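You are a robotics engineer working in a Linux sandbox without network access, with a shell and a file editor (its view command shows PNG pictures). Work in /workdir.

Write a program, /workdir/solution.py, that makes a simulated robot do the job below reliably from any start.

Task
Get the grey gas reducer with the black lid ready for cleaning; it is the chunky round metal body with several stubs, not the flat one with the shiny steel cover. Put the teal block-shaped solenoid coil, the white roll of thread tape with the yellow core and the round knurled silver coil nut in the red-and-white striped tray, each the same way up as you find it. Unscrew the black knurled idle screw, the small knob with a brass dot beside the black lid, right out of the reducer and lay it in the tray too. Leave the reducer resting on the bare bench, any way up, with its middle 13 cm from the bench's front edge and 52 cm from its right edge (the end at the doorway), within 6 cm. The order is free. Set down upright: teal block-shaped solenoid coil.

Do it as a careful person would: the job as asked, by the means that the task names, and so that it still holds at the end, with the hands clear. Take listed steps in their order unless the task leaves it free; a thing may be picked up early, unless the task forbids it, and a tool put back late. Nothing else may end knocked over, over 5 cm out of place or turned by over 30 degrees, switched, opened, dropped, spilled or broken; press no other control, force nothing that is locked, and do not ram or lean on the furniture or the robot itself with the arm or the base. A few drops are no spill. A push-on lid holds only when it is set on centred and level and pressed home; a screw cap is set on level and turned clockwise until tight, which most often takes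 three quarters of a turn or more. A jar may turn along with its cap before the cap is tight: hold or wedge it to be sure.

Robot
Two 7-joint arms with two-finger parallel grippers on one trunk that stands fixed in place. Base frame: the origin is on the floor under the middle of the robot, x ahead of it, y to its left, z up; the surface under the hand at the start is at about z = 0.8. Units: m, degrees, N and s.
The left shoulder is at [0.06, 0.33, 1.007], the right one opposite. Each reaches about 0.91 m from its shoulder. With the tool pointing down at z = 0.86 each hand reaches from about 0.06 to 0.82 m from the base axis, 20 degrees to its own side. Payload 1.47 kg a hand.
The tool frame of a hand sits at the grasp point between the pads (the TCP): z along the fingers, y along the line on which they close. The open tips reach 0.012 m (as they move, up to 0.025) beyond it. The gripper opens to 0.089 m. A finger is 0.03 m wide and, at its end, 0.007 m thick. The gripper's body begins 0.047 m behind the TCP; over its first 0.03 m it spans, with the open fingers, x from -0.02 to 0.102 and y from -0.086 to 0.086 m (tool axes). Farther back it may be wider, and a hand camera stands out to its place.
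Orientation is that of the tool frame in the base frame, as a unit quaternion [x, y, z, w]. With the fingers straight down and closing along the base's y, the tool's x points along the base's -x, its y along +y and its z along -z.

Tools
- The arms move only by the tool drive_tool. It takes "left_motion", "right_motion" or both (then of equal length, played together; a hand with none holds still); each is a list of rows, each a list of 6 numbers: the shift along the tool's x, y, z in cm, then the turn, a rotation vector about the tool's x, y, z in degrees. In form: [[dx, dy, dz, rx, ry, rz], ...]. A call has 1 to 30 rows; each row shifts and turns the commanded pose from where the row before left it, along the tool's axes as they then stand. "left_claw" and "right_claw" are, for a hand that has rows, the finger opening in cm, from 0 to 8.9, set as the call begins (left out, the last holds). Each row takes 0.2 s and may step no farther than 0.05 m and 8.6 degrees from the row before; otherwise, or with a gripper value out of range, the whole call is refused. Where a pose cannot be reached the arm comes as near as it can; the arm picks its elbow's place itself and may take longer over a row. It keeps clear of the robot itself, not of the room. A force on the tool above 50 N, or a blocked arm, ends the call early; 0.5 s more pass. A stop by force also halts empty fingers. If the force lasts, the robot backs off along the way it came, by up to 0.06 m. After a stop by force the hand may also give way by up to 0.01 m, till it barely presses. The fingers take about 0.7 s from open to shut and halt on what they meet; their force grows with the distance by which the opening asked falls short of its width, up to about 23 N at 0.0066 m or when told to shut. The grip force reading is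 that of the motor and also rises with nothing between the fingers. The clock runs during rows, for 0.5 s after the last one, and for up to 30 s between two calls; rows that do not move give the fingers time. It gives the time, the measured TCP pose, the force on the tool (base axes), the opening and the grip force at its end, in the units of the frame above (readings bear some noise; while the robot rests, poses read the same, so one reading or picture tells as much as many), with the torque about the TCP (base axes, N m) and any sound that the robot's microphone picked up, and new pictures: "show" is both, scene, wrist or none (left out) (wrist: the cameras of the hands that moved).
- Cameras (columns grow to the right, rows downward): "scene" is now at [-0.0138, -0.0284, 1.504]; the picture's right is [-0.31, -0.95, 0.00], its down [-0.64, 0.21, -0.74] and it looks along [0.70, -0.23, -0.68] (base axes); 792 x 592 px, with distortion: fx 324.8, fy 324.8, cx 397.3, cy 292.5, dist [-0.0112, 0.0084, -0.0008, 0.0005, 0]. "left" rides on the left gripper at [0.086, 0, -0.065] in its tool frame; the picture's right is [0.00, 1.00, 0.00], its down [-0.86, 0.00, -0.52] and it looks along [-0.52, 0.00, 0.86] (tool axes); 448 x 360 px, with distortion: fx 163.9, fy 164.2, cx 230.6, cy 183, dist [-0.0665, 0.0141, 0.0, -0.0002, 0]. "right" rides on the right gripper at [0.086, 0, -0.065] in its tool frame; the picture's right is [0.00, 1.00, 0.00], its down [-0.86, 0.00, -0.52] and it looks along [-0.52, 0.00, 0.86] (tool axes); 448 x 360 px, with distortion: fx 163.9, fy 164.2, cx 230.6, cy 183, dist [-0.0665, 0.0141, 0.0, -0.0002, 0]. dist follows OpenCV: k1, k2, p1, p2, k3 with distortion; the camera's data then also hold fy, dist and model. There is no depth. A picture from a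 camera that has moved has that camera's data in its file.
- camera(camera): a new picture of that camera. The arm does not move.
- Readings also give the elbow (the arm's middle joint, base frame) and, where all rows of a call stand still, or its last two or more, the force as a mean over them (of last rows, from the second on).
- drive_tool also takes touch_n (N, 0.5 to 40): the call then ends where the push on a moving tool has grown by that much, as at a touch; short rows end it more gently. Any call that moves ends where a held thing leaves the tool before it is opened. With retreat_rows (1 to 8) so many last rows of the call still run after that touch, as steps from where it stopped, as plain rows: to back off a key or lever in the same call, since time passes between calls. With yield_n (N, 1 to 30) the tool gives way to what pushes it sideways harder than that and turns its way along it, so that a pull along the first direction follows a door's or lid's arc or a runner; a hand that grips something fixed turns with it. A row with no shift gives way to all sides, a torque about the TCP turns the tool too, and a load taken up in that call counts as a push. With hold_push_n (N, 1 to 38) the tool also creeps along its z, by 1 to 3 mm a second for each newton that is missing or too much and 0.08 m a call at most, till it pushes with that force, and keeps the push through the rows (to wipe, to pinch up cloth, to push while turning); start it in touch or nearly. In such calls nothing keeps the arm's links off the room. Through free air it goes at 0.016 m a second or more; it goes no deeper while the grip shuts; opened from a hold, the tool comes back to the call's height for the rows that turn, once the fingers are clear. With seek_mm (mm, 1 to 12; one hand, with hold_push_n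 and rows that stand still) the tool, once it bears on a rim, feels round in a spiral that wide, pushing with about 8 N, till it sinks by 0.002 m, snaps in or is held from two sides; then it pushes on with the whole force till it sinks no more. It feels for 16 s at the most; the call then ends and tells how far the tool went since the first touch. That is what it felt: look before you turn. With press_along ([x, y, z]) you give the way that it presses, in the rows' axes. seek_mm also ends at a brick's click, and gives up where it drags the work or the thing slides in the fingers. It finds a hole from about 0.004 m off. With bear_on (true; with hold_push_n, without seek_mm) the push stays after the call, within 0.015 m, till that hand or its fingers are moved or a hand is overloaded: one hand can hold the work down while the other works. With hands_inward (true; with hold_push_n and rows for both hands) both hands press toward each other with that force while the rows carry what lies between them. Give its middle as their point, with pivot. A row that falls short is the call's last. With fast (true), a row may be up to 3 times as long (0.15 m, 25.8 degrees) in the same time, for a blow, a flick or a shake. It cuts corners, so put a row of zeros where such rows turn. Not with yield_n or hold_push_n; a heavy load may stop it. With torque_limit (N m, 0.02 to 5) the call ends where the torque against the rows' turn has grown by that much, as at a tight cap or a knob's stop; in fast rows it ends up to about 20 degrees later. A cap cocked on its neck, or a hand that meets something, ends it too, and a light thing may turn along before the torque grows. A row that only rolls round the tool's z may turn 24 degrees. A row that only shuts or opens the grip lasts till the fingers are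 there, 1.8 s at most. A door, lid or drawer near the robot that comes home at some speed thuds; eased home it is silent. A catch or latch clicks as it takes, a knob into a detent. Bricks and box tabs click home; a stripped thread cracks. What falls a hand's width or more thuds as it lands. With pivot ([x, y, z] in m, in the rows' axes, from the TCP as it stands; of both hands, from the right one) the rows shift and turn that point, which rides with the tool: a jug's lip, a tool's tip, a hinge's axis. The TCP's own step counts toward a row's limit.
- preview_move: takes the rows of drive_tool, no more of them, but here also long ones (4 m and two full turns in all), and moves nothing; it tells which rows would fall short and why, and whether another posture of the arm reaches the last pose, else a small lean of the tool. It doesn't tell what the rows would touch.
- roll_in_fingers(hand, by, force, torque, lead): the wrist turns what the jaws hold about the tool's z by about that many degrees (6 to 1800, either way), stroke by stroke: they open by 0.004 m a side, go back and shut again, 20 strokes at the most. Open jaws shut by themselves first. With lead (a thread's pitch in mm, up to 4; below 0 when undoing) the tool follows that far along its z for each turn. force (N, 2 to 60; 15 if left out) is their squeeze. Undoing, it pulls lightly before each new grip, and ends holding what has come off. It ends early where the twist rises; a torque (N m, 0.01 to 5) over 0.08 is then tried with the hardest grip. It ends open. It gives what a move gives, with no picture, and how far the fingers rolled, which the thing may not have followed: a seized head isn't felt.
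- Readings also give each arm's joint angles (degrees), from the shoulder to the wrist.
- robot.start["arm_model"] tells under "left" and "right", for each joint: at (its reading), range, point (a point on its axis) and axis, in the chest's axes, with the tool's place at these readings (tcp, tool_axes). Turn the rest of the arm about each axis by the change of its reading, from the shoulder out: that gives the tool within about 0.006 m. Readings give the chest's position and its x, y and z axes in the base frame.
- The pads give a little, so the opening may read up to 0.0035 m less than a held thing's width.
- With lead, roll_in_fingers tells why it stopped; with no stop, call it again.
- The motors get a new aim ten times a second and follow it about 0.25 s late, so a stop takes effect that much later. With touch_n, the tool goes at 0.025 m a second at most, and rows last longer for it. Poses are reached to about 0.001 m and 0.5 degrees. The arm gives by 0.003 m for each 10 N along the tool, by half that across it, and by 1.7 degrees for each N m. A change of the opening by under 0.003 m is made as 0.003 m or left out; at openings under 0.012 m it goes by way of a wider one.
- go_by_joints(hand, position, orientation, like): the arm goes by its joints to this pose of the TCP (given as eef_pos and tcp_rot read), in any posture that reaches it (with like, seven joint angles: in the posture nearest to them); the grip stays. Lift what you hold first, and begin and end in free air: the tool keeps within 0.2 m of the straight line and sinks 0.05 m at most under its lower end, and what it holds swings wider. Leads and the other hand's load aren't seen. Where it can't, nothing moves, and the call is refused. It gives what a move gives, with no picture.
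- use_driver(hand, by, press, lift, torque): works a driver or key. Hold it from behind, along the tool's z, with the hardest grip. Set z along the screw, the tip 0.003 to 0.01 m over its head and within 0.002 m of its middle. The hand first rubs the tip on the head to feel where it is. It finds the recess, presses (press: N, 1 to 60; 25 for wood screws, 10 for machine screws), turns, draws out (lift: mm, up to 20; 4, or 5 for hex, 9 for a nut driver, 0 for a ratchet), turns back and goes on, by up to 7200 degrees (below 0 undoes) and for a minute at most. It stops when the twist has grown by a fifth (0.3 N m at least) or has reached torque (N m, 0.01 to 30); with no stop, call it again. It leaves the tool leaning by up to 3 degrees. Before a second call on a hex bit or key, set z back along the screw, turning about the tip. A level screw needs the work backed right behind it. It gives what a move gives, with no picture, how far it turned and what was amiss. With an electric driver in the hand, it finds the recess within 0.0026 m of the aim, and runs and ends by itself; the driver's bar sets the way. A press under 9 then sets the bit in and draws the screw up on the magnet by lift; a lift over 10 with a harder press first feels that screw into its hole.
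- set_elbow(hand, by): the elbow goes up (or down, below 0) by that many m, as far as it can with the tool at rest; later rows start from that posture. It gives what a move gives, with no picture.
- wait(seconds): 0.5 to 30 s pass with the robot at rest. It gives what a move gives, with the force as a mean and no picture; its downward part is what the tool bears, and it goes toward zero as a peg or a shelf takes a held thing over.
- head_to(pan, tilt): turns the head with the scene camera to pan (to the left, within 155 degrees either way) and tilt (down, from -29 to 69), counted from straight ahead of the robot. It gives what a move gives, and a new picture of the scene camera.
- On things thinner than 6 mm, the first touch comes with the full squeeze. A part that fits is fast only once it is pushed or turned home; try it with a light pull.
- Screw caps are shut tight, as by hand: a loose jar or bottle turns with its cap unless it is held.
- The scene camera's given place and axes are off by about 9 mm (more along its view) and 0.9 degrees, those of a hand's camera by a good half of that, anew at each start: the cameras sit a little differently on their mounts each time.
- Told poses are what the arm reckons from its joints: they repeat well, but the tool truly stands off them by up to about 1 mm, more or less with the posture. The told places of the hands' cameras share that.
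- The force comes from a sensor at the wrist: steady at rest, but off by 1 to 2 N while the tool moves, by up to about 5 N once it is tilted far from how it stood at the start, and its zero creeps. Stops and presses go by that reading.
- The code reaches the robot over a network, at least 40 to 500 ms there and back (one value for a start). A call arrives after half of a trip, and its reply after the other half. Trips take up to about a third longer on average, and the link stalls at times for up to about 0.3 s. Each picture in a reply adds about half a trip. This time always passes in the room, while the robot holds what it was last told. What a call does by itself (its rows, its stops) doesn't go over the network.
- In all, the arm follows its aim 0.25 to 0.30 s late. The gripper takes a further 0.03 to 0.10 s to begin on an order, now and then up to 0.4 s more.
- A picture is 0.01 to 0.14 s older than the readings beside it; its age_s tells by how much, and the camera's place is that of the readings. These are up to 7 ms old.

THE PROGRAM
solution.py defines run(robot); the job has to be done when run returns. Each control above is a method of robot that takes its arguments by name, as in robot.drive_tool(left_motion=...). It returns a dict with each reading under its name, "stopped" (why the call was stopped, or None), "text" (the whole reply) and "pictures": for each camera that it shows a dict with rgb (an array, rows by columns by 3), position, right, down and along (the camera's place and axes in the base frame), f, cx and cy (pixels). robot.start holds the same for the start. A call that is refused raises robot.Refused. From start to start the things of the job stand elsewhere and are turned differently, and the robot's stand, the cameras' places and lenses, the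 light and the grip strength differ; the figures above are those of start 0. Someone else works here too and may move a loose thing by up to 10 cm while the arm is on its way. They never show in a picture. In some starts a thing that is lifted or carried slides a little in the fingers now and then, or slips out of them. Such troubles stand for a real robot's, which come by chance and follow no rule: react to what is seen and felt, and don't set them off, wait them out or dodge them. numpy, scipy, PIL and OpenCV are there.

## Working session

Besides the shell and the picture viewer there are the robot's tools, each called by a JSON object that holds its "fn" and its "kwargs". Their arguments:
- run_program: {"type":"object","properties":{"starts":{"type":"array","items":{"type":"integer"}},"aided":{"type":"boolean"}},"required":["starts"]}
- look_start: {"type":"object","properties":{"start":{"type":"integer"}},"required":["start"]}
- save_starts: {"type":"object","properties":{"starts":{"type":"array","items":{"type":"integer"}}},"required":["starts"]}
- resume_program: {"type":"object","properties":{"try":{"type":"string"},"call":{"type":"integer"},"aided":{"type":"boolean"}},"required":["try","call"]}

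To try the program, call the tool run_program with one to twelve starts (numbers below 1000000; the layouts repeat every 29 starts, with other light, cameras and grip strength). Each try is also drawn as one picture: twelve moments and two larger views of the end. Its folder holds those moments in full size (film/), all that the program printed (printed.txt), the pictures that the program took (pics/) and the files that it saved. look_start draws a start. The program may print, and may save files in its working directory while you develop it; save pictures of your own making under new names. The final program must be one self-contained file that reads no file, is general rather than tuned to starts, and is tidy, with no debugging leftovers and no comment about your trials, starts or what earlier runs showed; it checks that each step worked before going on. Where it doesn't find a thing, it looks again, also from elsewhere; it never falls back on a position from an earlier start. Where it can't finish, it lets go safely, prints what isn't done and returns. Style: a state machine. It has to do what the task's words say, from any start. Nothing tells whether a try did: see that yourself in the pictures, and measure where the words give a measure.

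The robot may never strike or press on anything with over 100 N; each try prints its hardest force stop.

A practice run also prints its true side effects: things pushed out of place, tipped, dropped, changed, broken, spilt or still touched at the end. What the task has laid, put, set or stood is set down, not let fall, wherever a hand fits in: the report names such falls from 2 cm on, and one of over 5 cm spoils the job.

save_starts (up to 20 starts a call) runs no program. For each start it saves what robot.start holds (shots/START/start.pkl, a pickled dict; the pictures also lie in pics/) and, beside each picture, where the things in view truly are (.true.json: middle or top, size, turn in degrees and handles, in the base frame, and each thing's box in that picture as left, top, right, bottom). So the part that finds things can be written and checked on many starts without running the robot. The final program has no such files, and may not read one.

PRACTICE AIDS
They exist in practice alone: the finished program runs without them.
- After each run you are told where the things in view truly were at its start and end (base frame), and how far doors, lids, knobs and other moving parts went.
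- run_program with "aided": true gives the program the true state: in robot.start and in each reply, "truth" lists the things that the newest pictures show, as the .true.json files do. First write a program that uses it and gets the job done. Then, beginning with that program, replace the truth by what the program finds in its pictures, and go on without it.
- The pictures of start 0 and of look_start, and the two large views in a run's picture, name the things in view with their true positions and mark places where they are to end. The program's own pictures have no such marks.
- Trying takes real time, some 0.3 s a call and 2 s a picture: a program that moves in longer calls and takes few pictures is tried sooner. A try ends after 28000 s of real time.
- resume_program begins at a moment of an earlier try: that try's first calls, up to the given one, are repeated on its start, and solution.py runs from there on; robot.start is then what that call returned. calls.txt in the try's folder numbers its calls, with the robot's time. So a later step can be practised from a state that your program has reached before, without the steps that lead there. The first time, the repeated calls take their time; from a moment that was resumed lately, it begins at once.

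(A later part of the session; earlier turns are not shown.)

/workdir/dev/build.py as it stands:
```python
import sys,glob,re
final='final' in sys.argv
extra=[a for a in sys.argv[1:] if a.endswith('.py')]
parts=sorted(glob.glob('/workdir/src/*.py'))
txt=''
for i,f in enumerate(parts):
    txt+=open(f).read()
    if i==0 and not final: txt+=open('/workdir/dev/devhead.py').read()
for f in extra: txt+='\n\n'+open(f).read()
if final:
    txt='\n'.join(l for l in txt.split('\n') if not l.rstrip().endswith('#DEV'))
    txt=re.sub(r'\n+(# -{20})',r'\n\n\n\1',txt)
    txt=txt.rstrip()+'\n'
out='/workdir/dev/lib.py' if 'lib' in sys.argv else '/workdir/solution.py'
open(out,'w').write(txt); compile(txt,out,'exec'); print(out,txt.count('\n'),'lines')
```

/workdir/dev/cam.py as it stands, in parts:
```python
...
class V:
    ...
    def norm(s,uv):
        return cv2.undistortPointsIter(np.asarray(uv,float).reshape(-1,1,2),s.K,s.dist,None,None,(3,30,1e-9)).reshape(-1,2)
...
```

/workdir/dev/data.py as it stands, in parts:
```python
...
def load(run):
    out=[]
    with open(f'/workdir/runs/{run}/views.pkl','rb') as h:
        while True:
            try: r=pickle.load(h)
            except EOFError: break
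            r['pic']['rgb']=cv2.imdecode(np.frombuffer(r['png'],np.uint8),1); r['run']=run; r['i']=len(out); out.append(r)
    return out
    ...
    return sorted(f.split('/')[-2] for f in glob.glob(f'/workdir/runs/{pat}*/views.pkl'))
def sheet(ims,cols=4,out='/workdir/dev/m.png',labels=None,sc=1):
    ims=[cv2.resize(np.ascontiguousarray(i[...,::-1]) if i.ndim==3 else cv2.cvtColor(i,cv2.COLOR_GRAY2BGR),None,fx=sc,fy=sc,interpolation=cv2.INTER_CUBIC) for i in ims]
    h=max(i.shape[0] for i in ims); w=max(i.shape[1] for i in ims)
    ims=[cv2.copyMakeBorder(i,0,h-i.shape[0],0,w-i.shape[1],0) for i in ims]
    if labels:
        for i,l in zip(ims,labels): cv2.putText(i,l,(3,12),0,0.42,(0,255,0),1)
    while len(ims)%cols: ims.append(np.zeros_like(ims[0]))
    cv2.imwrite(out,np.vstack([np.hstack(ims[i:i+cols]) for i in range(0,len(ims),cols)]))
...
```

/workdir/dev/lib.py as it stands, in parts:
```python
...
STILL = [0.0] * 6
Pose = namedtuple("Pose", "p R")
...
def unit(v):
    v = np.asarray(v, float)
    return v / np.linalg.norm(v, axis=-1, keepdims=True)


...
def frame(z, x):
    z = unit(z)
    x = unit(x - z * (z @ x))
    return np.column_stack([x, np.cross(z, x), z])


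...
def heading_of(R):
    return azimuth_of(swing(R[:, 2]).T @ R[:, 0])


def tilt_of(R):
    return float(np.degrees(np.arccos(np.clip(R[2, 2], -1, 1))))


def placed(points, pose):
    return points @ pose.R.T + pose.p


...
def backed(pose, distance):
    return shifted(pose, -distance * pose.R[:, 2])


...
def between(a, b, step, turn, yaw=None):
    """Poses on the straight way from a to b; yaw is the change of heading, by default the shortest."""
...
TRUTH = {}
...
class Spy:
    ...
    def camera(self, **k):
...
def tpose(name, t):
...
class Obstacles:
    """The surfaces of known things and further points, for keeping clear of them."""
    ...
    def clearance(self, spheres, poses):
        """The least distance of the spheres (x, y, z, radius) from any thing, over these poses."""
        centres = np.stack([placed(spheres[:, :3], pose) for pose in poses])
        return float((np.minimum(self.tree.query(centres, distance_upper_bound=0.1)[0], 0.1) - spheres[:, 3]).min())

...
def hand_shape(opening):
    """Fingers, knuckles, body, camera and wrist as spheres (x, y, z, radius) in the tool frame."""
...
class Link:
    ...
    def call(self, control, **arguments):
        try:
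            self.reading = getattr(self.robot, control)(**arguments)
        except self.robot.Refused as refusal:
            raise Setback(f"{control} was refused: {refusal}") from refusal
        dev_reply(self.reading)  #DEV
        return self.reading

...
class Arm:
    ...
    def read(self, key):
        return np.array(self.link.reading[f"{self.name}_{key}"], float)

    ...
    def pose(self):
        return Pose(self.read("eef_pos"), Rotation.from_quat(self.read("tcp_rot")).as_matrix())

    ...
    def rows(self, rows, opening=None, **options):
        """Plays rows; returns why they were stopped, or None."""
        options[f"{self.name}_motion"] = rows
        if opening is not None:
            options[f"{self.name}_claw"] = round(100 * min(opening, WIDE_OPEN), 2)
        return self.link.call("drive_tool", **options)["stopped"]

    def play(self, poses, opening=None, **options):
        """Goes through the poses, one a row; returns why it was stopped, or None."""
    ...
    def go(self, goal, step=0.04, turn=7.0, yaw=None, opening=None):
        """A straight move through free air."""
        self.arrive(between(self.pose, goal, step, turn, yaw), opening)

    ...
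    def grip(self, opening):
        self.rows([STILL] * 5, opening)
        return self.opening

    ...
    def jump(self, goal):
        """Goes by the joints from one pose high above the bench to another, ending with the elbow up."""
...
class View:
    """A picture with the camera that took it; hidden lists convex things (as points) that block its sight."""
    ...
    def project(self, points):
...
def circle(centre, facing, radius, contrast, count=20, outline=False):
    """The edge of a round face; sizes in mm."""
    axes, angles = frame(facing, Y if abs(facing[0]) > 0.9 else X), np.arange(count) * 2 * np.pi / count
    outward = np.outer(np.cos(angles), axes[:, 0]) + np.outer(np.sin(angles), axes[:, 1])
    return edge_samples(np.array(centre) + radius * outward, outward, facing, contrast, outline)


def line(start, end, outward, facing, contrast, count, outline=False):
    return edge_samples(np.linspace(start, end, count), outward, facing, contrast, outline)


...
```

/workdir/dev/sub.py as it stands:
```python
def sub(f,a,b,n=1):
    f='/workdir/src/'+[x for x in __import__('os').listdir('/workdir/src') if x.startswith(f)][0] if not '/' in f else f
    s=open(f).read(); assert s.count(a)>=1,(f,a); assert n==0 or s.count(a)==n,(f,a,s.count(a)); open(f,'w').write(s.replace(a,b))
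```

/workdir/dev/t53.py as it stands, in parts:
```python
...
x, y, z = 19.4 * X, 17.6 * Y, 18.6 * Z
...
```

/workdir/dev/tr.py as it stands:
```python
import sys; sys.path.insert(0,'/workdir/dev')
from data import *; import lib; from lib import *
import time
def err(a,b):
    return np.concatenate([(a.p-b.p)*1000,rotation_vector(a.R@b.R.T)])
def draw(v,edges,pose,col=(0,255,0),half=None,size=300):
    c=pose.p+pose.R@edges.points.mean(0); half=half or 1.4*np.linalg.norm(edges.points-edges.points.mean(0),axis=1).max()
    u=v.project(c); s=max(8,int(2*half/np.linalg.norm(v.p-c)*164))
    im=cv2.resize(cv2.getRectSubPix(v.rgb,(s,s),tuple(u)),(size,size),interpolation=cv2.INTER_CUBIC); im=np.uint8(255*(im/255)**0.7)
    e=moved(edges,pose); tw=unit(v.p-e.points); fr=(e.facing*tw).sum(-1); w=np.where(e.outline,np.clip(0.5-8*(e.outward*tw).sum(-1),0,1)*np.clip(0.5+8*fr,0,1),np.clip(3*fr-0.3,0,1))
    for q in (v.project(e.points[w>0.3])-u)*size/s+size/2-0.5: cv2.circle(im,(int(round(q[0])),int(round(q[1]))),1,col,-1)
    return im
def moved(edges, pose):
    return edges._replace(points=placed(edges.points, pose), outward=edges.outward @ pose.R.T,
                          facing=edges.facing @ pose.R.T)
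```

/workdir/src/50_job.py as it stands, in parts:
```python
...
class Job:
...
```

```bash
cd /workdir; grep camera runs/058_start122/calls.txt | sed -n '25,33p;46,56p' | tr '\n' ';'; echo; sed -n 58,90p runs/058_start122/calls.txt | tr '\n' ';'; cat dev/devhead.py
```

```text
63 136.5 s camera;65 137.9 s camera;71 145.8 s camera;73 150.7 s camera;75 154.1 s camera;77 157.6 s camera;80 169.7 s camera;82 171.2 s camera;88 178.6 s camera;298 557.2 s camera;300 559.1 s camera;303 564.1 s camera;308 573.7 s camera;310 576.8 s camera;312 578.5 s camera;314 587.2 s camera;316 590.5 s camera;318 592.3 s camera;351 651.4 s camera;355 658.8 s camera;
58 120.8 s camera;59 124.4 s drive_tool;60 124.5 s camera;61 133.1 s drive_tool;62 136.4 s drive_tool;63 136.5 s camera;64 137.8 s drive_tool;65 137.9 s camera;66 138.9 s drive_tool;67 141.0 s drive_tool;68 142.9 s drive_tool;69 144.6 s drive_tool;70 145.7 s drive_tool;71 145.8 s camera;72 150.6 s drive_tool;73 150.7 s camera;74 154.0 s drive_tool;75 154.1 s camera;76 157.4 s drive_tool;77 157.6 s camera;78 166.1 s drive_tool;79 169.6 s drive_tool;80 169.7 s camera;81 171.1 s drive_tool;82 171.2 s camera;83 172.1 s drive_tool;84 173.4 s drive_tool;85 175.3 s drive_tool;86 177.0 s drive_tool;87 178.5 s drive_tool;88 178.6 s camera;89 182.2 s drive_tool;90 182.3 s camera;
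import pickle as _pickle
import sys as _sys
TRUTH = {}
NOW = [0.0]
LAST = [None]
LOGFILE = [None]
NAMES = {'teal solenoid coil': 'coil', 'thread tape spool': 'tape', 'knurled coil nut': 'nut', 'striped card tray': 'tray',
         'black-lidded gas reducer': 'reducer', 'black knurled idle screw': 'screw'}
np.set_printoptions(suppress=True, linewidth=200)


def log(*a):
    if LOGFILE[0]:
        with open(LOGFILE[0], 'a') as f:
            print('%6.1f' % NOW[0], *a, file=f)
    else:
        print(*a)


def dev_reply(r):
    NOW[0] = r.get('time_s', NOW[0])
    if 'time_s' in r:
        LAST[0] = r
    if r.get('sound'):
        log('SOUND', r['sound'])
    for t in r.get('truth', []) or []:
        if 'centre' in t and 'yaw' in t and 'bolt' not in t['name']:
            n = NAMES.get(t['name'], t['name'])
            old = TRUTH.get(n)
            if old is not None and not (n in ('screw', 'reducer') and np.linalg.norm(np.subtract(old['centre'], t['centre'])) < 0.006) and (np.linalg.norm(np.subtract(old['centre'], t['centre'])) > 0.004 or abs(wrap(old['yaw'] - t['yaw'])) > 5 or abs(old['tilt'] - t['tilt']) > 4):
                log('   ~', n, old['centre'], old['yaw'], old['tilt'], '->', t['centre'], t['yaw'], t['tilt'])
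            TRUTH[n] = t


class Spy:
    def __init__(self, robot, quiet=False):
        self._r = robot
        self.n = 0
        LOGFILE[0] = None if quiet else 'log.txt'
        dev_reply(robot.start)

    def __getattr__(self, k):
        return getattr(self._r, k)

    def camera(self, **k):
        r = self._r.camera(**k)
        self.n += 1
        dev_reply(r)
        f, chain, job = _sys._getframe(1), [], None
        while f is not None and f.f_code.co_name != 'run':
            chain.append(f.f_code.co_name)
            f = f.f_back
        job = f.f_locals.get('self') if f is not None else None
        h = k['camera']
        rec = dict(cam=h, chain=chain, task=getattr(job, 'task', None), time=NOW[0], truth=dict(TRUTH),
                   seen=[NAMES.get(t['name'], t['name']) for t in r.get('truth', []) or []],
                   pic={a: b for a, b in r['pictures'][h].items()}, reading={a: b for a, b in LAST[0].items() if a.startswith(h)})
        rec['pic']['rgb'] = None
        rec['png'] = cv2.imencode('.png', np.ascontiguousarray(r['pictures'][h]['rgb']))[1].tobytes()
        with open('views.pkl', 'ab') as out:
            _pickle.dump(rec, out)
        return r



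def tpose(name, t):
    c = np.array(t['centre'], float)
    if name == 'tray':
        return Pose(np.append(c[:2], 0.8), rz(wrap(t['yaw'] - 90, 180) + 90))
    if name == 'reducer':
        return Pose(c, rz(t['yaw']) @ turn_about((1, 0, 0), -t['tilt']))
    if name == 'coil' and t['tilt'] < 10:
        yaw = t['yaw'] - 90
        c[2] = np.mean(t['foot_top_z'])
        return Pose(c - 0.0055 * level(yaw), rz(yaw))
    if name in ('tape', 'nut'):
        c[2] = np.mean(t['foot_top_z'])
    return Pose(c, np.eye(3))


def versus(name, pose):
    t = TRUTH.get(name)
    if t is None:
        return 'at %s yaw %.0f tilt %.0f' % (pose.p.round(3), azimuth_of(pose.R[:, 0]), tilt_of(pose.R))
    T = tpose(name, t)
    p = placed(0.009 * X, pose) if name == 'screw' else pose.p
    e = (p - T.p) * 1000
    return '%serr %s yaw %.1f tilt %.0f/%d' % ('BAD ' if np.linalg.norm(e) > 4.5 else '', e.round(1), 0 if name in ('tape', 'nut', 'screw') else wrap(azimuth_of(pose.R[:, 0]) - azimuth_of(T.R[:, 0])), tilt_of(pose.R), t['tilt'])


def dev_seen(name, best, notes, n):
    rival = max([q for q in notes if q[0] and (best is None or np.linalg.norm(q[3].p - best.p) > 0.012)], key=lambda q: q[1], default=None)
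    rival = 'rival %.2f/%.0f at %s' % (rival[1], rival[2], rival[3].p.round(3)) if rival else ''
    if best is None:
        log('   missed', name, n, 'views', rival, 'truth', TRUTH.get(name, {}).get('centre'))
    else:
        q = next(q for q in notes if q[3] is best)
        log('   saw', name, n, 'views %.2f/%.0f' % (q[1], q[2]), versus(name, best), rival)


def dev_carry(job, way):
    pass
```

```bash
cd /workdir; cat > dev/e34.py <<'E'
def run(robot):
    robot = Spy(robot, quiet=True)
    job = Job(robot)
    arm = job.arm
    g = arm.pose
    arm.rows([STILL] * 4)
    print('at', g.p.round(4), 'heading', round(heading_of(g.R)), 'lean', round(180 - tilt_of(g.R)), 'open', arm.opening, 'F', arm.force, 'q', arm.joints, 'elbow', arm.read('elbow'))
    robot.camera(camera='right'); robot.camera(camera='scene')
    red = tpose('reducer', TRUTH['reducer']); obs = Obstacles({'reducer': red})
    print('nut', TRUTH['nut']['centre'], 'reducer', TRUTH['reducer']['centre'])
    for k in range(3):
        stopped = arm.play(between(arm.pose, backed(g, -0.017), 0.003, 2.0), touch_n=2.5)
        print('feel', stopped, ((arm.pose.p - g.p) @ g.R * 1000).round(1), arm.force, arm.read('torque'), 'room %.1f' % (1000 * obs.clearance(hand_shape(arm.opening), [arm.pose])))
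        arm.rows([STILL] * 4)
        print('   rest', arm.force)
        arm.go(g, step=0.02)
    for k in range(1, 10):
        arm.play([backed(g, -0.002 * k)] * 4)
        print(k * 2, ((arm.pose.p - g.p) @ g.R * 1000).round(1), arm.force, arm.read('torque'), 'room %.1f' % (1000 * obs.clearance(hand_shape(arm.opening), [arm.pose])), TRUTH['reducer']['centre'], TRUTH['nut']['centre'])
        if np.linalg.norm(arm.force) > 8: break
    robot.camera(camera='right'); robot.camera(camera='scene'); robot.camera(camera='left')
E
python3 dev/build.py dev/e34.py
```

```text
/workdir/solution.py 1734 lines
```

{"fn": "resume_program", "kwargs": {"try": "058_start122", "call": 83, "aided": true}}

```text
start 122: the program ran to its end; ended at 193 s after 20 calls; force stops 0; side effects: reducer is still touched; picture: runs/059_start122/film.png
truly, at the start (base frame, m): teal solenoid coil middle [0.545, -0.102, 0.825], turned -125.0 degrees; striped card tray top [0.36, -0.17, 0.802], turned -90.0 degrees; thread tape spool middle [0.524, 0.076, 0.813], turned 95.0 degrees; knurled coil nut middle [0.605, -0.16, 0.811], turned -90.0 degrees; black-lidded gas reducer middle [0.683, -0.018, 0.857], turned 168.0 degrees; bench front strip top [0.36, 0.18, 0.8], turned -90.0 degrees; black knurled idle screw middle [0.607, -0.031, 0.912], turned 168.0 degrees; striped card tray middle [0.36, -0.17, 0.81], turned -90.0 degrees; hex key middle [0.525, -0.231, 0.807], turned -88.0 degrees; green screwdriver middle [0.562, -0.316, 0.817], turned -107.0 degrees
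truly, at the end (base frame, m): teal solenoid coil middle [0.365, -0.22, 0.824], turned -179.0 degrees; striped card tray top [0.36, -0.17, 0.802], turned -90.0 degrees; thread tape spool middle [0.364, -0.168, 0.812], turned 94.0 degrees; knurled coil nut middle [0.676, -0.133, 0.811], turned -89.0 degrees; black-lidded gas reducer middle [0.683, -0.018, 0.857], turned 168.0 degrees; bench front strip top [0.36, 0.18, 0.8], turned -90.0 degrees; black knurled idle screw middle [0.607, -0.031, 0.912], turned 168.0 degrees; 19 mm spanner middle [0.655, -0.288, 0.809], turned -87.0 degrees; green screwdriver middle [0.562, -0.316, 0.817], turned -107.0 degrees; hex key middle [0.525, -0.231, 0.807], turned -88.0 degrees; crumpled clear wrapper middle [0.846, -0.009, 0.803], its own corners [[0.808, 0.03, 0.8], [0.83, -0.06, 0.802], [0.883, -0.046, 0.8], [0.861, 0.044, 0.8]], 99% lying open; hex cover bolt middle [0.829, -0.339, 0.857], turned -125.0 degrees; 10 mm spanner middle [0.938, -0.126, 0.803], turned -96.0 degrees; black hose elbow middle [0.835, 0.089, 0.811], turned -90.0 degrees; blue jar lid middle [0.705, -0.412, 0.813], turned -90.0 degrees; steel reducer cover middle [0.905, -0.325, 0.862], turned -125.0 degrees
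truly, parts that move: probe rod slides from -85 (shut) to 0 (open) mm: -0 at the start, -0 to -0 on the way, -0 at the end
at [ 0.6759 -0.1342  0.8506] heading -120 lean 0 open 0.0403 F [0.05 0.14 0.04] q [ 16.9  41.2   1.1  77.4  -1.   61.4 137.9] elbow [ 0.2821 -0.2608  1.1929]
nut [0.676, -0.133, 0.811] reducer [0.683, -0.018, 0.857]
feel stopped in row 3 (right hand): the force on the tool changed by as much as was asked; the commanded pose now lies on the row's line, as far along as the tool got [-0.2 -0.6  4. ] [-0.1 -0.1  0.6] [ 0.03 -0.01  0.01] room 3.8
   rest [ 0.02 -0.15  0.33]
feel stopped in row 3 (right hand): the force on the tool changed by as much as was asked; the commanded pose now lies on the row's line, as far along as the tool got [0.1 0.  3.9] [-0.3  0.   0.5] [ 0.02 -0.05  0.02] room 3.4
   rest [-0.15 -0.02  0.26]
feel stopped in row 3 (right hand): the force on the tool changed by as much as was asked; the commanded pose now lies on the row's line, as far along as the tool got [-0.1 -0.3  4.2] [0.1 0.  0.6] [0.03 0.   0.  ] room 3.5
   rest [-0.01 -0.04  0.39]
2 [0.6 0.3 2. ] [-0.09  0.29 -0.16] [-0.06 -0.02  0.01] room 4.1 [0.683, -0.018, 0.857] [0.676, -0.133, 0.811]
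4 [-0.7  0.3  4.2] [-0.21 -0.01  0.  ] [ 0.   -0.04  0.01] room 3.2 [0.683, -0.018, 0.857] [0.676, -0.133, 0.811]
6 [-0.2 -0.1  4.1] [0.04 0.91 1.4 ] [ 0.01 -0.04  0.03] room 3.2 [0.683, -0.018, 0.857] [0.676, -0.133, 0.811]
8 [-1.2 -0.6  4.7] [-0.34  1.57  6.42] [ 0.13 -0.22  0.05] room 3.1 [0.683, -0.018, 0.857] [0.676, -0.133, 0.811]
10 [-2.  -0.6  4.9] [-1.49  1.09 11.79] [ 0.42 -0.44  0.08] room 3.4 [0.683, -0.018, 0.857] [0.676, -0.133, 0.811]
```

```bash
cd /workdir; ls runs/059_start122/pics runs/059_start122/film; python3 - <<'E'
import cv2, glob
f=sorted(glob.glob('runs/059_start122/pics/*_scene.png'))[-1]
im=cv2.imread(f); print(f, im.shape)
cv2.imwrite('dev/z.png', cv2.resize(im[60:300, 380:720],None,fx=4,fy=4,interpolation=cv2.INTER_CUBIC))
E
```

```text
runs/059_start122/film:
00_0s.png
01_11s.png
02_24s.png
03_66s.png
04_76s.png
05_88s.png
06_107s.png
07_124s.png
08_141s.png
09_166s.png
10_184s.png
11_193s.png

runs/059_start122/pics:
105_right.json
105_right.png
106_scene.json
106_scene.png
122_right.json
122_right.png
123_scene.json
123_scene.png
124_left.json
124_left.png
runs/059_start122/pics/123_scene.png (592, 792, 3)
```

View /workdir/dev/z.png

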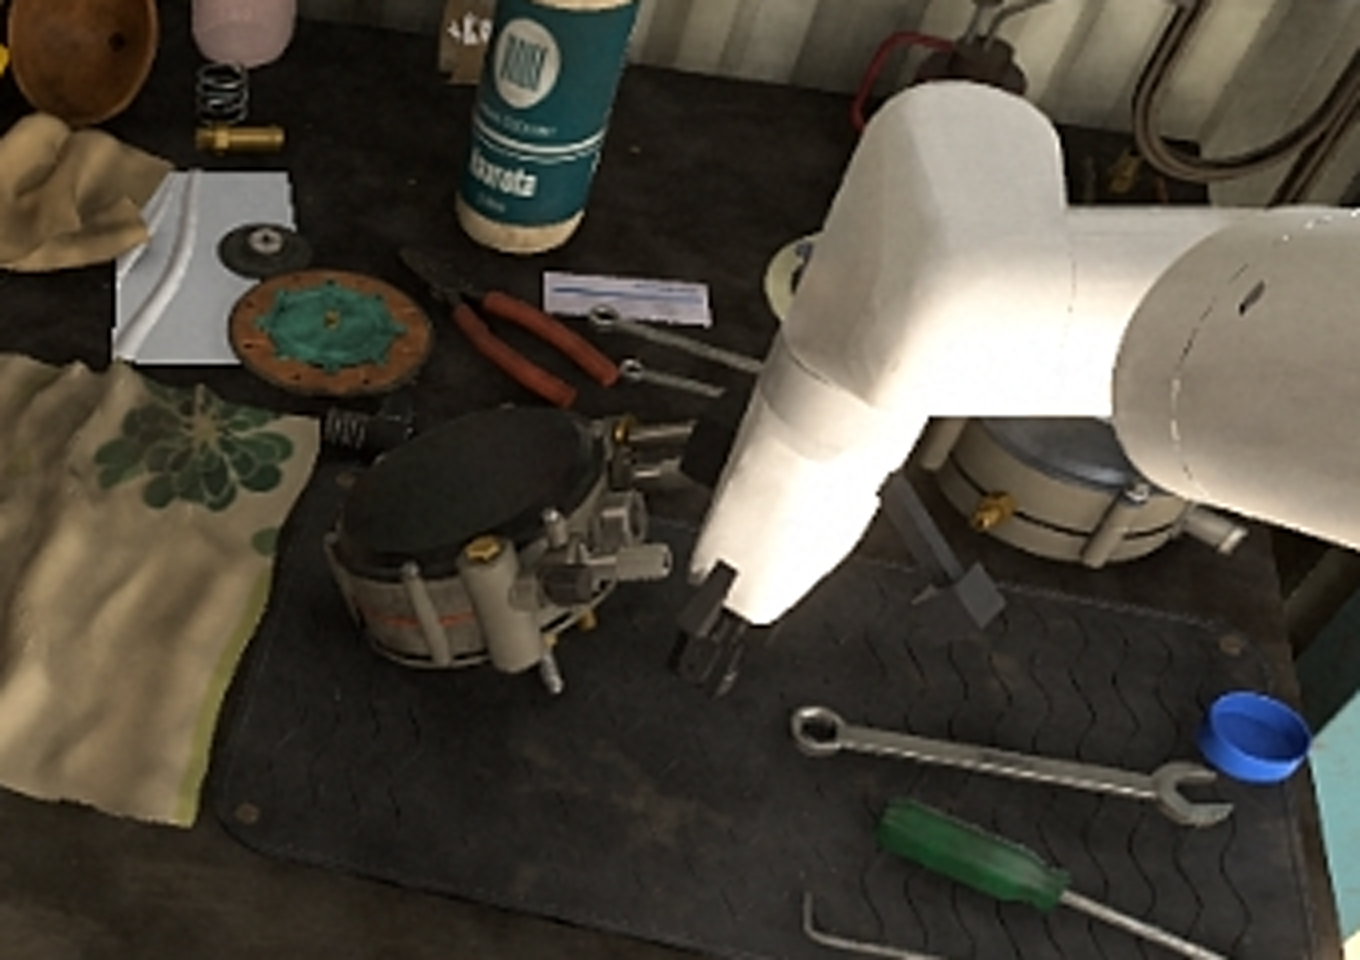

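```bash
cd /workdir; cat > dev/e35.py <<'E'
def run(robot):
    import pickle
    robot = Spy(robot, quiet=True)
    job = Job(robot)
    arm = job.arm
    job.left.jump(job.left.rest)
    pic = robot.head_to(pan=-48, tilt=35)['pictures']['scene']
    eye = np.array(pic['position'])
    mid = np.array([0.30, -0.38, 1.20])
    s = unit(mid - eye)
    z = unit(-Z + s * s[2])
    out = []
    for name, x in (('side', np.cross(s, z)), ('back', s), ('side2', -np.cross(s, z)), ('front', -s)):
        R = frame(z, x)
        pose = Pose(mid + 0.09 * z, R)
        try:
            job.link.call('go_by_joints', hand='right', position=pose.p.tolist(), orientation=Rotation.from_matrix(R).as_quat().tolist())
        except Setback as e:
            print(name, e); continue
        arm.grip(0.04)
        out.append((name, arm.pose.p, arm.pose.R, arm.opening, dict(robot.camera(camera='scene')['pictures']['scene'])))
    pickle.dump(out, open('hand.pkl', 'wb'))
E
python3 dev/build.py dev/e35.py; python3 dev/build.py lib
```

```text
/workdir/solution.py 1735 lines
/workdir/dev/lib.py 1711 lines
```

{"fn": "run_program", "kwargs": {"starts": [0], "aided": true}}

```text
start 0: the program ran to its end; ended at 21 s after 14 calls; force stops 0; side effects: none; picture: runs/060_start0/film.png
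truly, at the start (base frame, m): teal solenoid coil middle [0.595, -0.002, 0.825], turned -125.0 degrees; striped card tray top [0.41, -0.07, 0.802], turned -90.0 degrees; thread tape spool middle [0.575, 0.105, 0.813], turned -152.0 degrees; knurled coil nut middle [0.655, -0.06, 0.811], turned -90.0 degrees; black-lidded gas reducer middle [0.733, 0.082, 0.857], turned 168.0 degrees; bench front strip top [0.41, 0.28, 0.8], turned -90.0 degrees; striped card tray middle [0.41, -0.07, 0.81], turned -90.0 degrees; black knurled idle screw middle [0.657, 0.069, 0.912], turned 168.0 degrees; hex key middle [0.575, -0.131, 0.807], turned -88.0 degrees
truly, at the end (base frame, m): teal solenoid coil middle [0.595, -0.002, 0.825], turned -125.0 degrees; striped card tray top [0.41, -0.07, 0.802], turned -90.0 degrees; thread tape spool middle [0.575, 0.105, 0.813], turned -152.0 degrees; knurled coil nut middle [0.655, -0.06, 0.811], turned -90.0 degrees; black-lidded gas reducer middle [0.733, 0.082, 0.857], turned 168.0 degrees; bench front strip top [0.41, 0.28, 0.8], turned -90.0 degrees; cotton waste wad middle [0.622, 0.758, 0.82]; floral cloth middle [0.718, 0.428, 0.804], its own corners [[0.534, 0.634, 0.801], [0.549, 0.22, 0.801], [0.893, 0.22, 0.801], [0.877, 0.644, 0.801]], 84% lying open; striped card tray middle [0.41, -0.07, 0.81], turned -90.0 degrees
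```

```bash
cd /workdir; cat > dev/t61.py <<'E'
import sys, pickle; sys.path.insert(0,'dev')
from lib import *
out = pickle.load(open('runs/060_start0/hand.pkl','rb'))
ims=[]
S=3
for name,p,R,op,pic in out:
    if name=='front': continue
    v=View(pic,[])
    us=np.arange(-110,130,1/S)/1000; zs=np.arange(-260,50,1/S)/1000
    U,Zz=np.meshgrid(us,zs)
    ax=0 if name.startswith('side') else 1
    P=np.zeros(U.shape+(3,)); P[...,ax]=U; P[...,2]=Zz
    if name=='back': P[...,0]=-0.045
    px=np.float32(v.project(placed(P,Pose(p,R))))
    im=cv2.remap(v.rgb[...,::-1],px,None,cv2.INTER_CUBIC)
    im=np.uint8(255*(im/255.)**0.6).copy()
    f=lambda u,z:(int((u+0.110)*1000*S),int((z+0.260)*1000*S))
    for k in range(-100,130,20):
        cv2.line(im,f(k/1000,-0.26),f(k/1000,-0.255),(0,255,0),1); cv2.putText(im,str(k),(f(k/1000,0)[0]-12,30),0,0.4,(0,200,0),1)
        for z in range(-240,50,20): cv2.circle(im,f(k/1000,z/1000),1,(0,255,0),-1)
    for z in range(-240,50,20): cv2.putText(im,str(z),(0,f(0,z/1000)[1]+4),0,0.4,(0,200,0),1)
    for s in hand_shape(op): cv2.circle(im,f(s[ax],s[2]),int(s[3]*1000*S),(0,0,255),1)
    cv2.putText(im,name,(60,60),0,0.7,(255,0,0),2)
    ims.append(im)
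cv2.imwrite('dev/m.png',np.hstack(ims))
E
python3 dev/t61.py
```

```text
(no output)
```

View /workdir/dev/m.png

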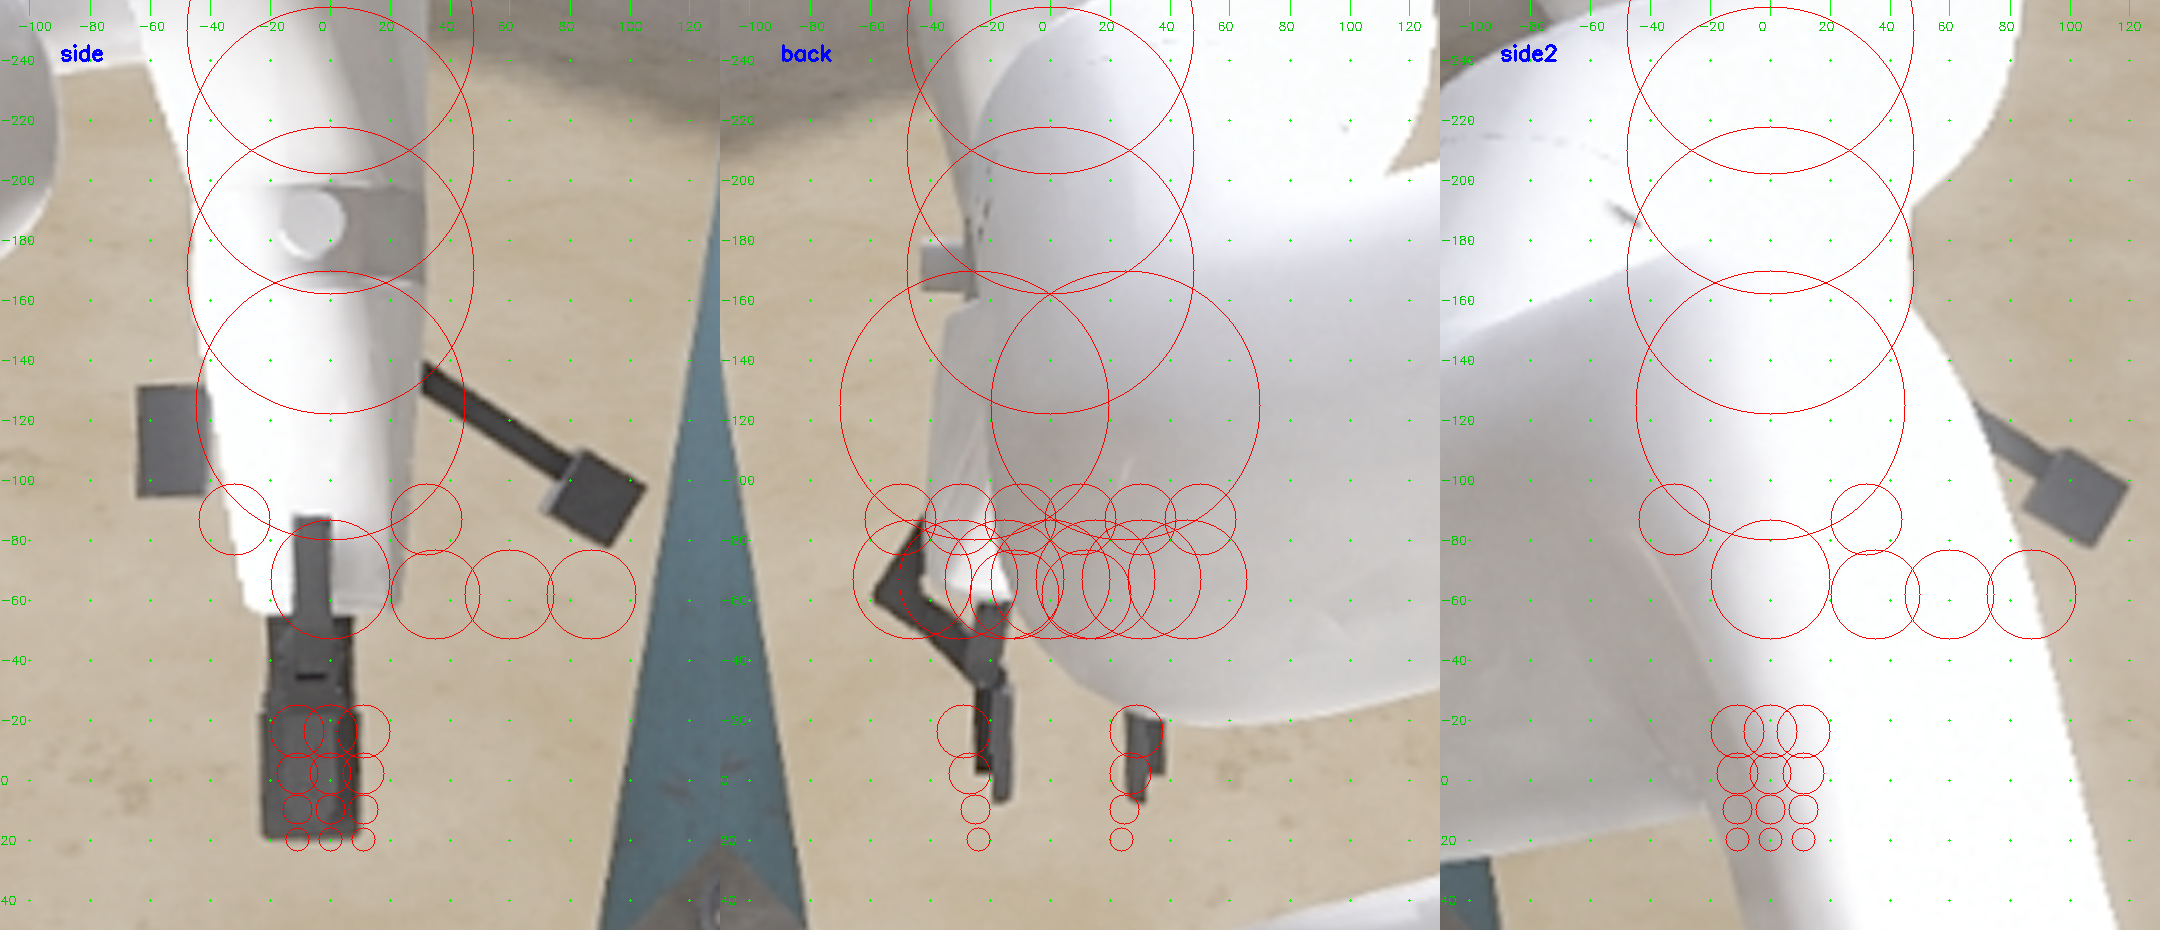

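```bash
cd /workdir; python3 - <<'E'
s=open('dev/e35.py').read()
s=s.replace("pan=-48, tilt=35","pan=-10, tilt=35").replace("[0.30, -0.38, 1.20]","[0.36, -0.08, 1.22]").replace("z = unit(-Z + s * s[2])","z = unit(np.cross(Z, s))")
open('dev/e35.py','w').write(s)
E
python3 dev/build.py dev/e35.py
```

```text
/workdir/solution.py 1735 lines
```

{"fn": "resume_program", "kwargs": {"try": "060_start0", "call": 1, "aided": true}}

```text
start 0: the program ran to its end; ended at 27 s after 14 calls; force stops 0; side effects: none; picture: runs/061_start0/film.png
truly, at the start (base frame, m): teal solenoid coil middle [0.595, -0.002, 0.825], turned -125.0 degrees; striped card tray top [0.41, -0.07, 0.802], turned -90.0 degrees; thread tape spool middle [0.575, 0.105, 0.813], turned -152.0 degrees; knurled coil nut middle [0.655, -0.06, 0.811], turned -90.0 degrees; black-lidded gas reducer middle [0.733, 0.082, 0.857], turned 168.0 degrees; bench front strip top [0.41, 0.28, 0.8], turned -90.0 degrees; striped card tray middle [0.41, -0.07, 0.81], turned -90.0 degrees; black knurled idle screw middle [0.657, 0.069, 0.912], turned 168.0 degrees; hex key middle [0.575, -0.131, 0.807], turned -88.0 degrees
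truly, at the end (base frame, m): teal solenoid coil middle [0.595, -0.002, 0.825], turned -125.0 degrees; striped card tray top [0.41, -0.07, 0.802], turned -90.0 degrees; thread tape spool middle [0.575, 0.105, 0.813], turned -152.0 degrees; knurled coil nut middle [0.655, -0.06, 0.811], turned -90.0 degrees; black-lidded gas reducer middle [0.733, 0.082, 0.857], turned 168.0 degrees; bench front strip top [0.41, 0.28, 0.8], turned -90.0 degrees; cotton waste wad middle [0.622, 0.758, 0.82]; black knurled idle screw middle [0.657, 0.069, 0.912], turned 168.0 degrees; striped card tray middle [0.41, -0.07, 0.81], turned -90.0 degrees; floral cloth middle [0.718, 0.428, 0.804], its own corners [[0.534, 0.634, 0.801], [0.549, 0.22, 0.801], [0.893, 0.22, 0.801], [0.877, 0.644, 0.801]], 84% lying open
```

```bash
cd /workdir; sed -i 's#060_start0#061_start0#' dev/t61.py; python3 dev/t61.py
```

```text
(no output)
```

View /workdir/dev/m.png

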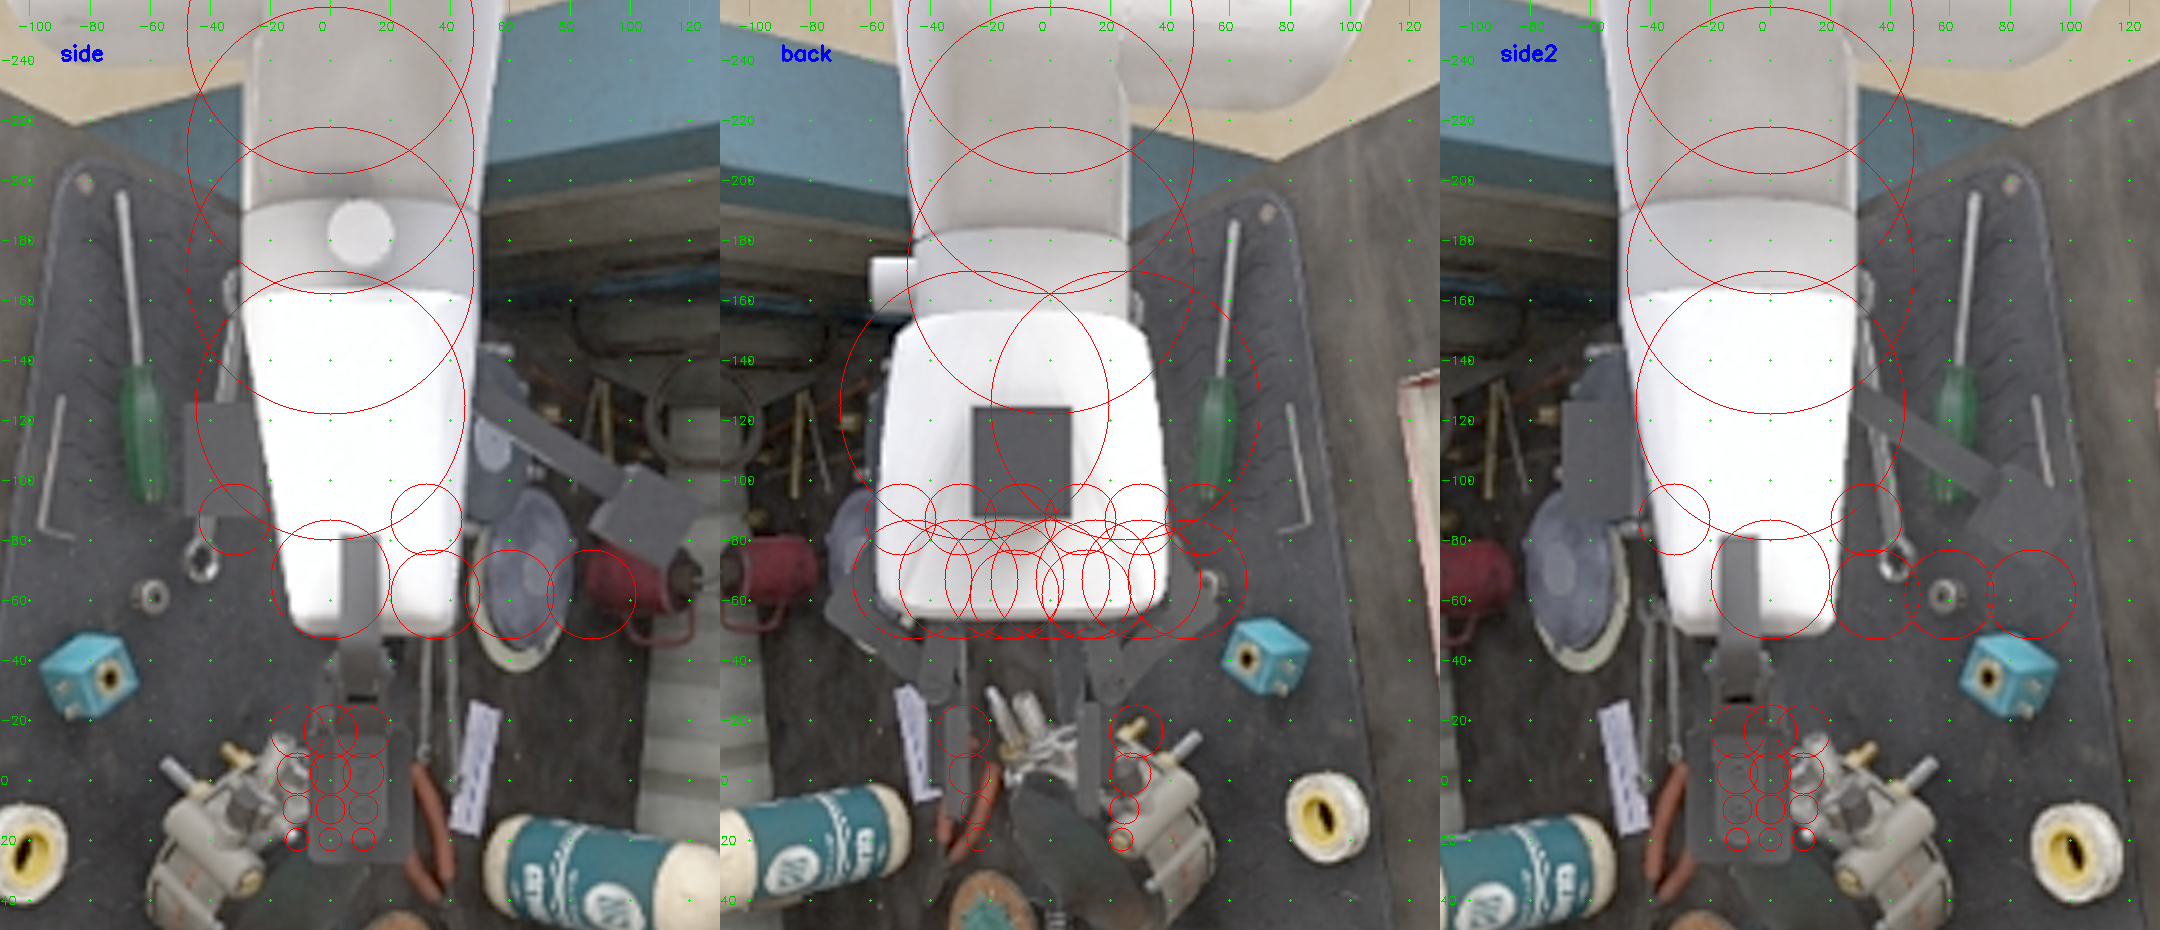

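```bash
cd /workdir; ls shots | tr '\n' ' '; ls shots/0 shots/0/pics; grep -l "plan_grasp" dev/t*.py; cat $(grep -l "plan_grasp\|choose_grasp" dev/t*.py | tail -1); cat dev/e32.py
```

```text
0 1 10 11 12 13 14 15 16 17 18 19 2 20 21 22 23 24 25 26 27 28 29 3 30 31 32 33 34 35 36 37 38 39 4 5 6 7 8 9 shots/0:
pics
start.pkl

shots/0/pics:
000_left.json
000_left.png
000_left.true.json
000_right.json
000_right.png
000_right.true.json
000_scene.json
000_scene.png
000_scene.true.json
dev/t50.py
dev/t56.py
from t50 import *
def setup2(cx,cy,red):
    job.corner=Pose(np.array([cx,cy,0.8]),np.eye(3))
    tray=Pose(np.array([cx+0.13,cy+0.28,0.8]),rz(90))
    job.known={'tray':tray,'reducer':Pose(np.array([cx+0.453,cy+0.432,0.857]),rz(168)@REDUCER_STANCE.R)}
    job.known['tape']=standing('tape',tray.R,placed(np.array([0.002,0,0.002]),tray))
ATT={'x+':turn_about(X,90),'x-':turn_about(X,-90),'up':turn_about(Y,-90),'lean':turn_about(Y,66)}
def one(a):
    k,top,cx,cy,dx,dy=a; setup2(cx,cy,0)
    A=ATT[k]; A=rz(top-azimuth_of(A[:,2]))@A
    pose=standing('coil',A,np.array([cx+dx,cy+dy,0.8]))
    job.known['coil']=pose
    ob=job.obstacles('coil')
    for ob_,lo in ((False,False),(True,False)):
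        g=plan_grasp('coil',pose,lo,(job.right,job.left),job.targets('coil',ob_,None),ob)
        if g: return ('B' if ob_ else 'T')+g.arm.name[0]+'%02d'%round(180-tilt_of(g.pose.R))+('t' if g.opening-g.width<0.01 else ' ')
    return '---- '
if __name__=='__main__':
    pool=mp.Pool(2)
    print('top      ',' '.join('%5d'%t for t in range(0,360,30)))
    for cx,cy in ((0.33,-0.35),(0.28,-0.45)):
      for k in ('x+','up','lean'):
        print('%-4s %.2f'%(k,cx),' '.join(pool.map(one,[(k,top,cx,cy,0.15,0.48) for top in range(0,360,30)])),flush=True)
# practice: let the coil fall tilted, once, somewhere on its way
import random as _random
_dropped = set()
def dev_carry(job, way):
    name = job.hold.name
    if name != 'coil' or name in _dropped:
        return
    _dropped.add(name)
    rng = _random.Random(hash((round(float(job.link.robot.start['right_eef_pos'][0]), 4), 3)))
    k = max(5, int(len(way) * rng.uniform(0.5, 0.95)))
    job.arm.arrive(way[:k])
    here = job.arm.pose
    coil = compose(here, inverted(job.hold.tool))
    options = [(axis, sign) for axis in (0, 0, 0, 1) for sign in (-1, 1)]
    rng.shuffle(options)
    for axis, sign in options:
        T = turn_about(coil.R[:, axis], sign * 58)
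        goal = Pose(coil.p + T @ (here.p - coil.p) + 0.012 * Z, T @ here.R)
        w = between(here, goal, 0.01, 6.0)
        if tilt_of(goal.R) > 105 and job.arm.follows(w, job.arm.joints) is not None and job.obstacles().clearance(hand_shape(0.06), w) > 0.005 and placed(hand_shape(0.06)[:, :3], goal)[:, 2].min() > 0.84:
            log('   INJECT', axis, sign, k, len(way))
            job.arm.arrive(w)
            break
    job.arm.grip(job.hold.width + 0.03)
    job.arm.go(shifted(job.arm.pose, 0.04 * Z))
    job.arm.go(Pose(job.arm.pose.p, here.R))
    job.arm.grip(job.hold.width - 0.010)
    job.link.reading['stopped'] = 'the held thing left the tool'
    raise Setback('injected drop')
del TASKS['screw'], TASKS['nut']
```

```bash
cd /workdir; cat dev/t50.py; cp dev/lib.py dev/lib_old.py; python3 - <<'E'
import sys; sys.path.insert(0,'dev')
from sub import sub
sub('10', '''    """Fingers, knuckles, body, camera and wrist as spheres (x, y, z, radius) in the tool frame."""
''', '''    """Fingers, links, body, camera, the box on the back and wrist as spheres (x, y, z, radius) in the tool frame."""
''')
sub('10', '''    spheres += [(0.0, y, -0.067, 0.020) for y in np.linspace(-1, 1, 7) * (half + 0.026)]
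''', '''    spheres += [(0.0, side * (half + y), tip - back, 0.011) for side in (-1, 1)
                for y, back in ((0.007, 0.057), (0.024, 0.069))]
    spheres += [(0.0, y, -0.067, 0.020) for y in np.linspace(-1, 1, 7) * (half + 0.026)]
''')
sub('10', '''    spheres += [(x, y, -0.087, 0.012) for x in (-0.032, 0.032) for y in np.linspace(-0.05, 0.05, 6)]
''', '''    spheres += [(0.095, 0.0, -0.088, 0.021), (0.062, 0.0, -0.111, 0.014)]
    spheres += [(x, y, -0.087, 0.012) for x in (-0.032, 0.032) for y in np.linspace(-0.05, 0.05, 6)]
    spheres += [(-0.048, y, z, 0.015) for y in (-0.007, 0.007) for z in (-0.096, -0.115)]
''')
E
python3 dev/build.py lib; sed -i 's#for s in hand_shape(op): cv2.circle(im,f(s\[ax\],s\[2\])#for s in hand_shape(op): cv2.circle(im,f(s[ax]+{"side":0.010,"back":-0.009,"side2":-0.010}[name],s[2])#' dev/t61.py; python3 dev/t61.py
```

```text
from tr import *
import multiprocessing as mp
lib.log=lambda *a: None
class R: pass
r=R(); r.start=pickle.load(open(sorted(glob.glob('/workdir/shots/*/start.pkl'))[0],'rb'))
job=Job(r)
def setup(cx,cy):
    job.corner=Pose(np.array([cx,cy,0.8]),np.eye(3))
    tray=Pose(np.array([cx+0.13,cy+0.28,0.8]),rz(90))
    job.known={'tray':tray,'reducer':Pose(np.array([cx+0.453,cy+0.432,0.857]),rz(168)@REDUCER_STANCE.R)}
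    for n,xy in (('tape',(0.002,0)),('coil',(-0.052,0)),('nut',(0.058,0.014))):
        job.known[n]=standing(n,tray.R,placed(np.array([*xy,0.002]),tray))
def one(a):
    yaw,cx,cy,dx,dy=a; setup(cx,cy)
    pose=standing('screw',rz(yaw)@turn_about(Y,-90),np.array([cx+dx,cy+dy,0.805 if dx>0.27 else 0.8]))
    job.known['screw']=pose
    ob=job.obstacles('screw')
    out=''
    for ob_,lo in ((False,True),):
        g=plan_grasp('screw',pose,lo,(job.right,job.left),job.targets('screw',ob_,pose.R),ob)
        if g: return ('B' if ob_ else 'T')+g.arm.name[0]+'%02d'%round(180-tilt_of(g.pose.R))
    return '----'
if __name__=='__main__':
    P=[(0.33,0.37),(0.30,0.28),(0.24,0.33),(0.21,0.38),(0.15,0.48),(0.15,0.42)]
    pool=mp.Pool(2)
    for yaw in (0,):
        print(yaw,[pool.map(one,[(yaw,cx,cy,*p) for p in P]) for cx,cy in ((0.33,-0.35),(0.28,-0.45))],flush=True)
/workdir/dev/lib.py 1715 lines
```

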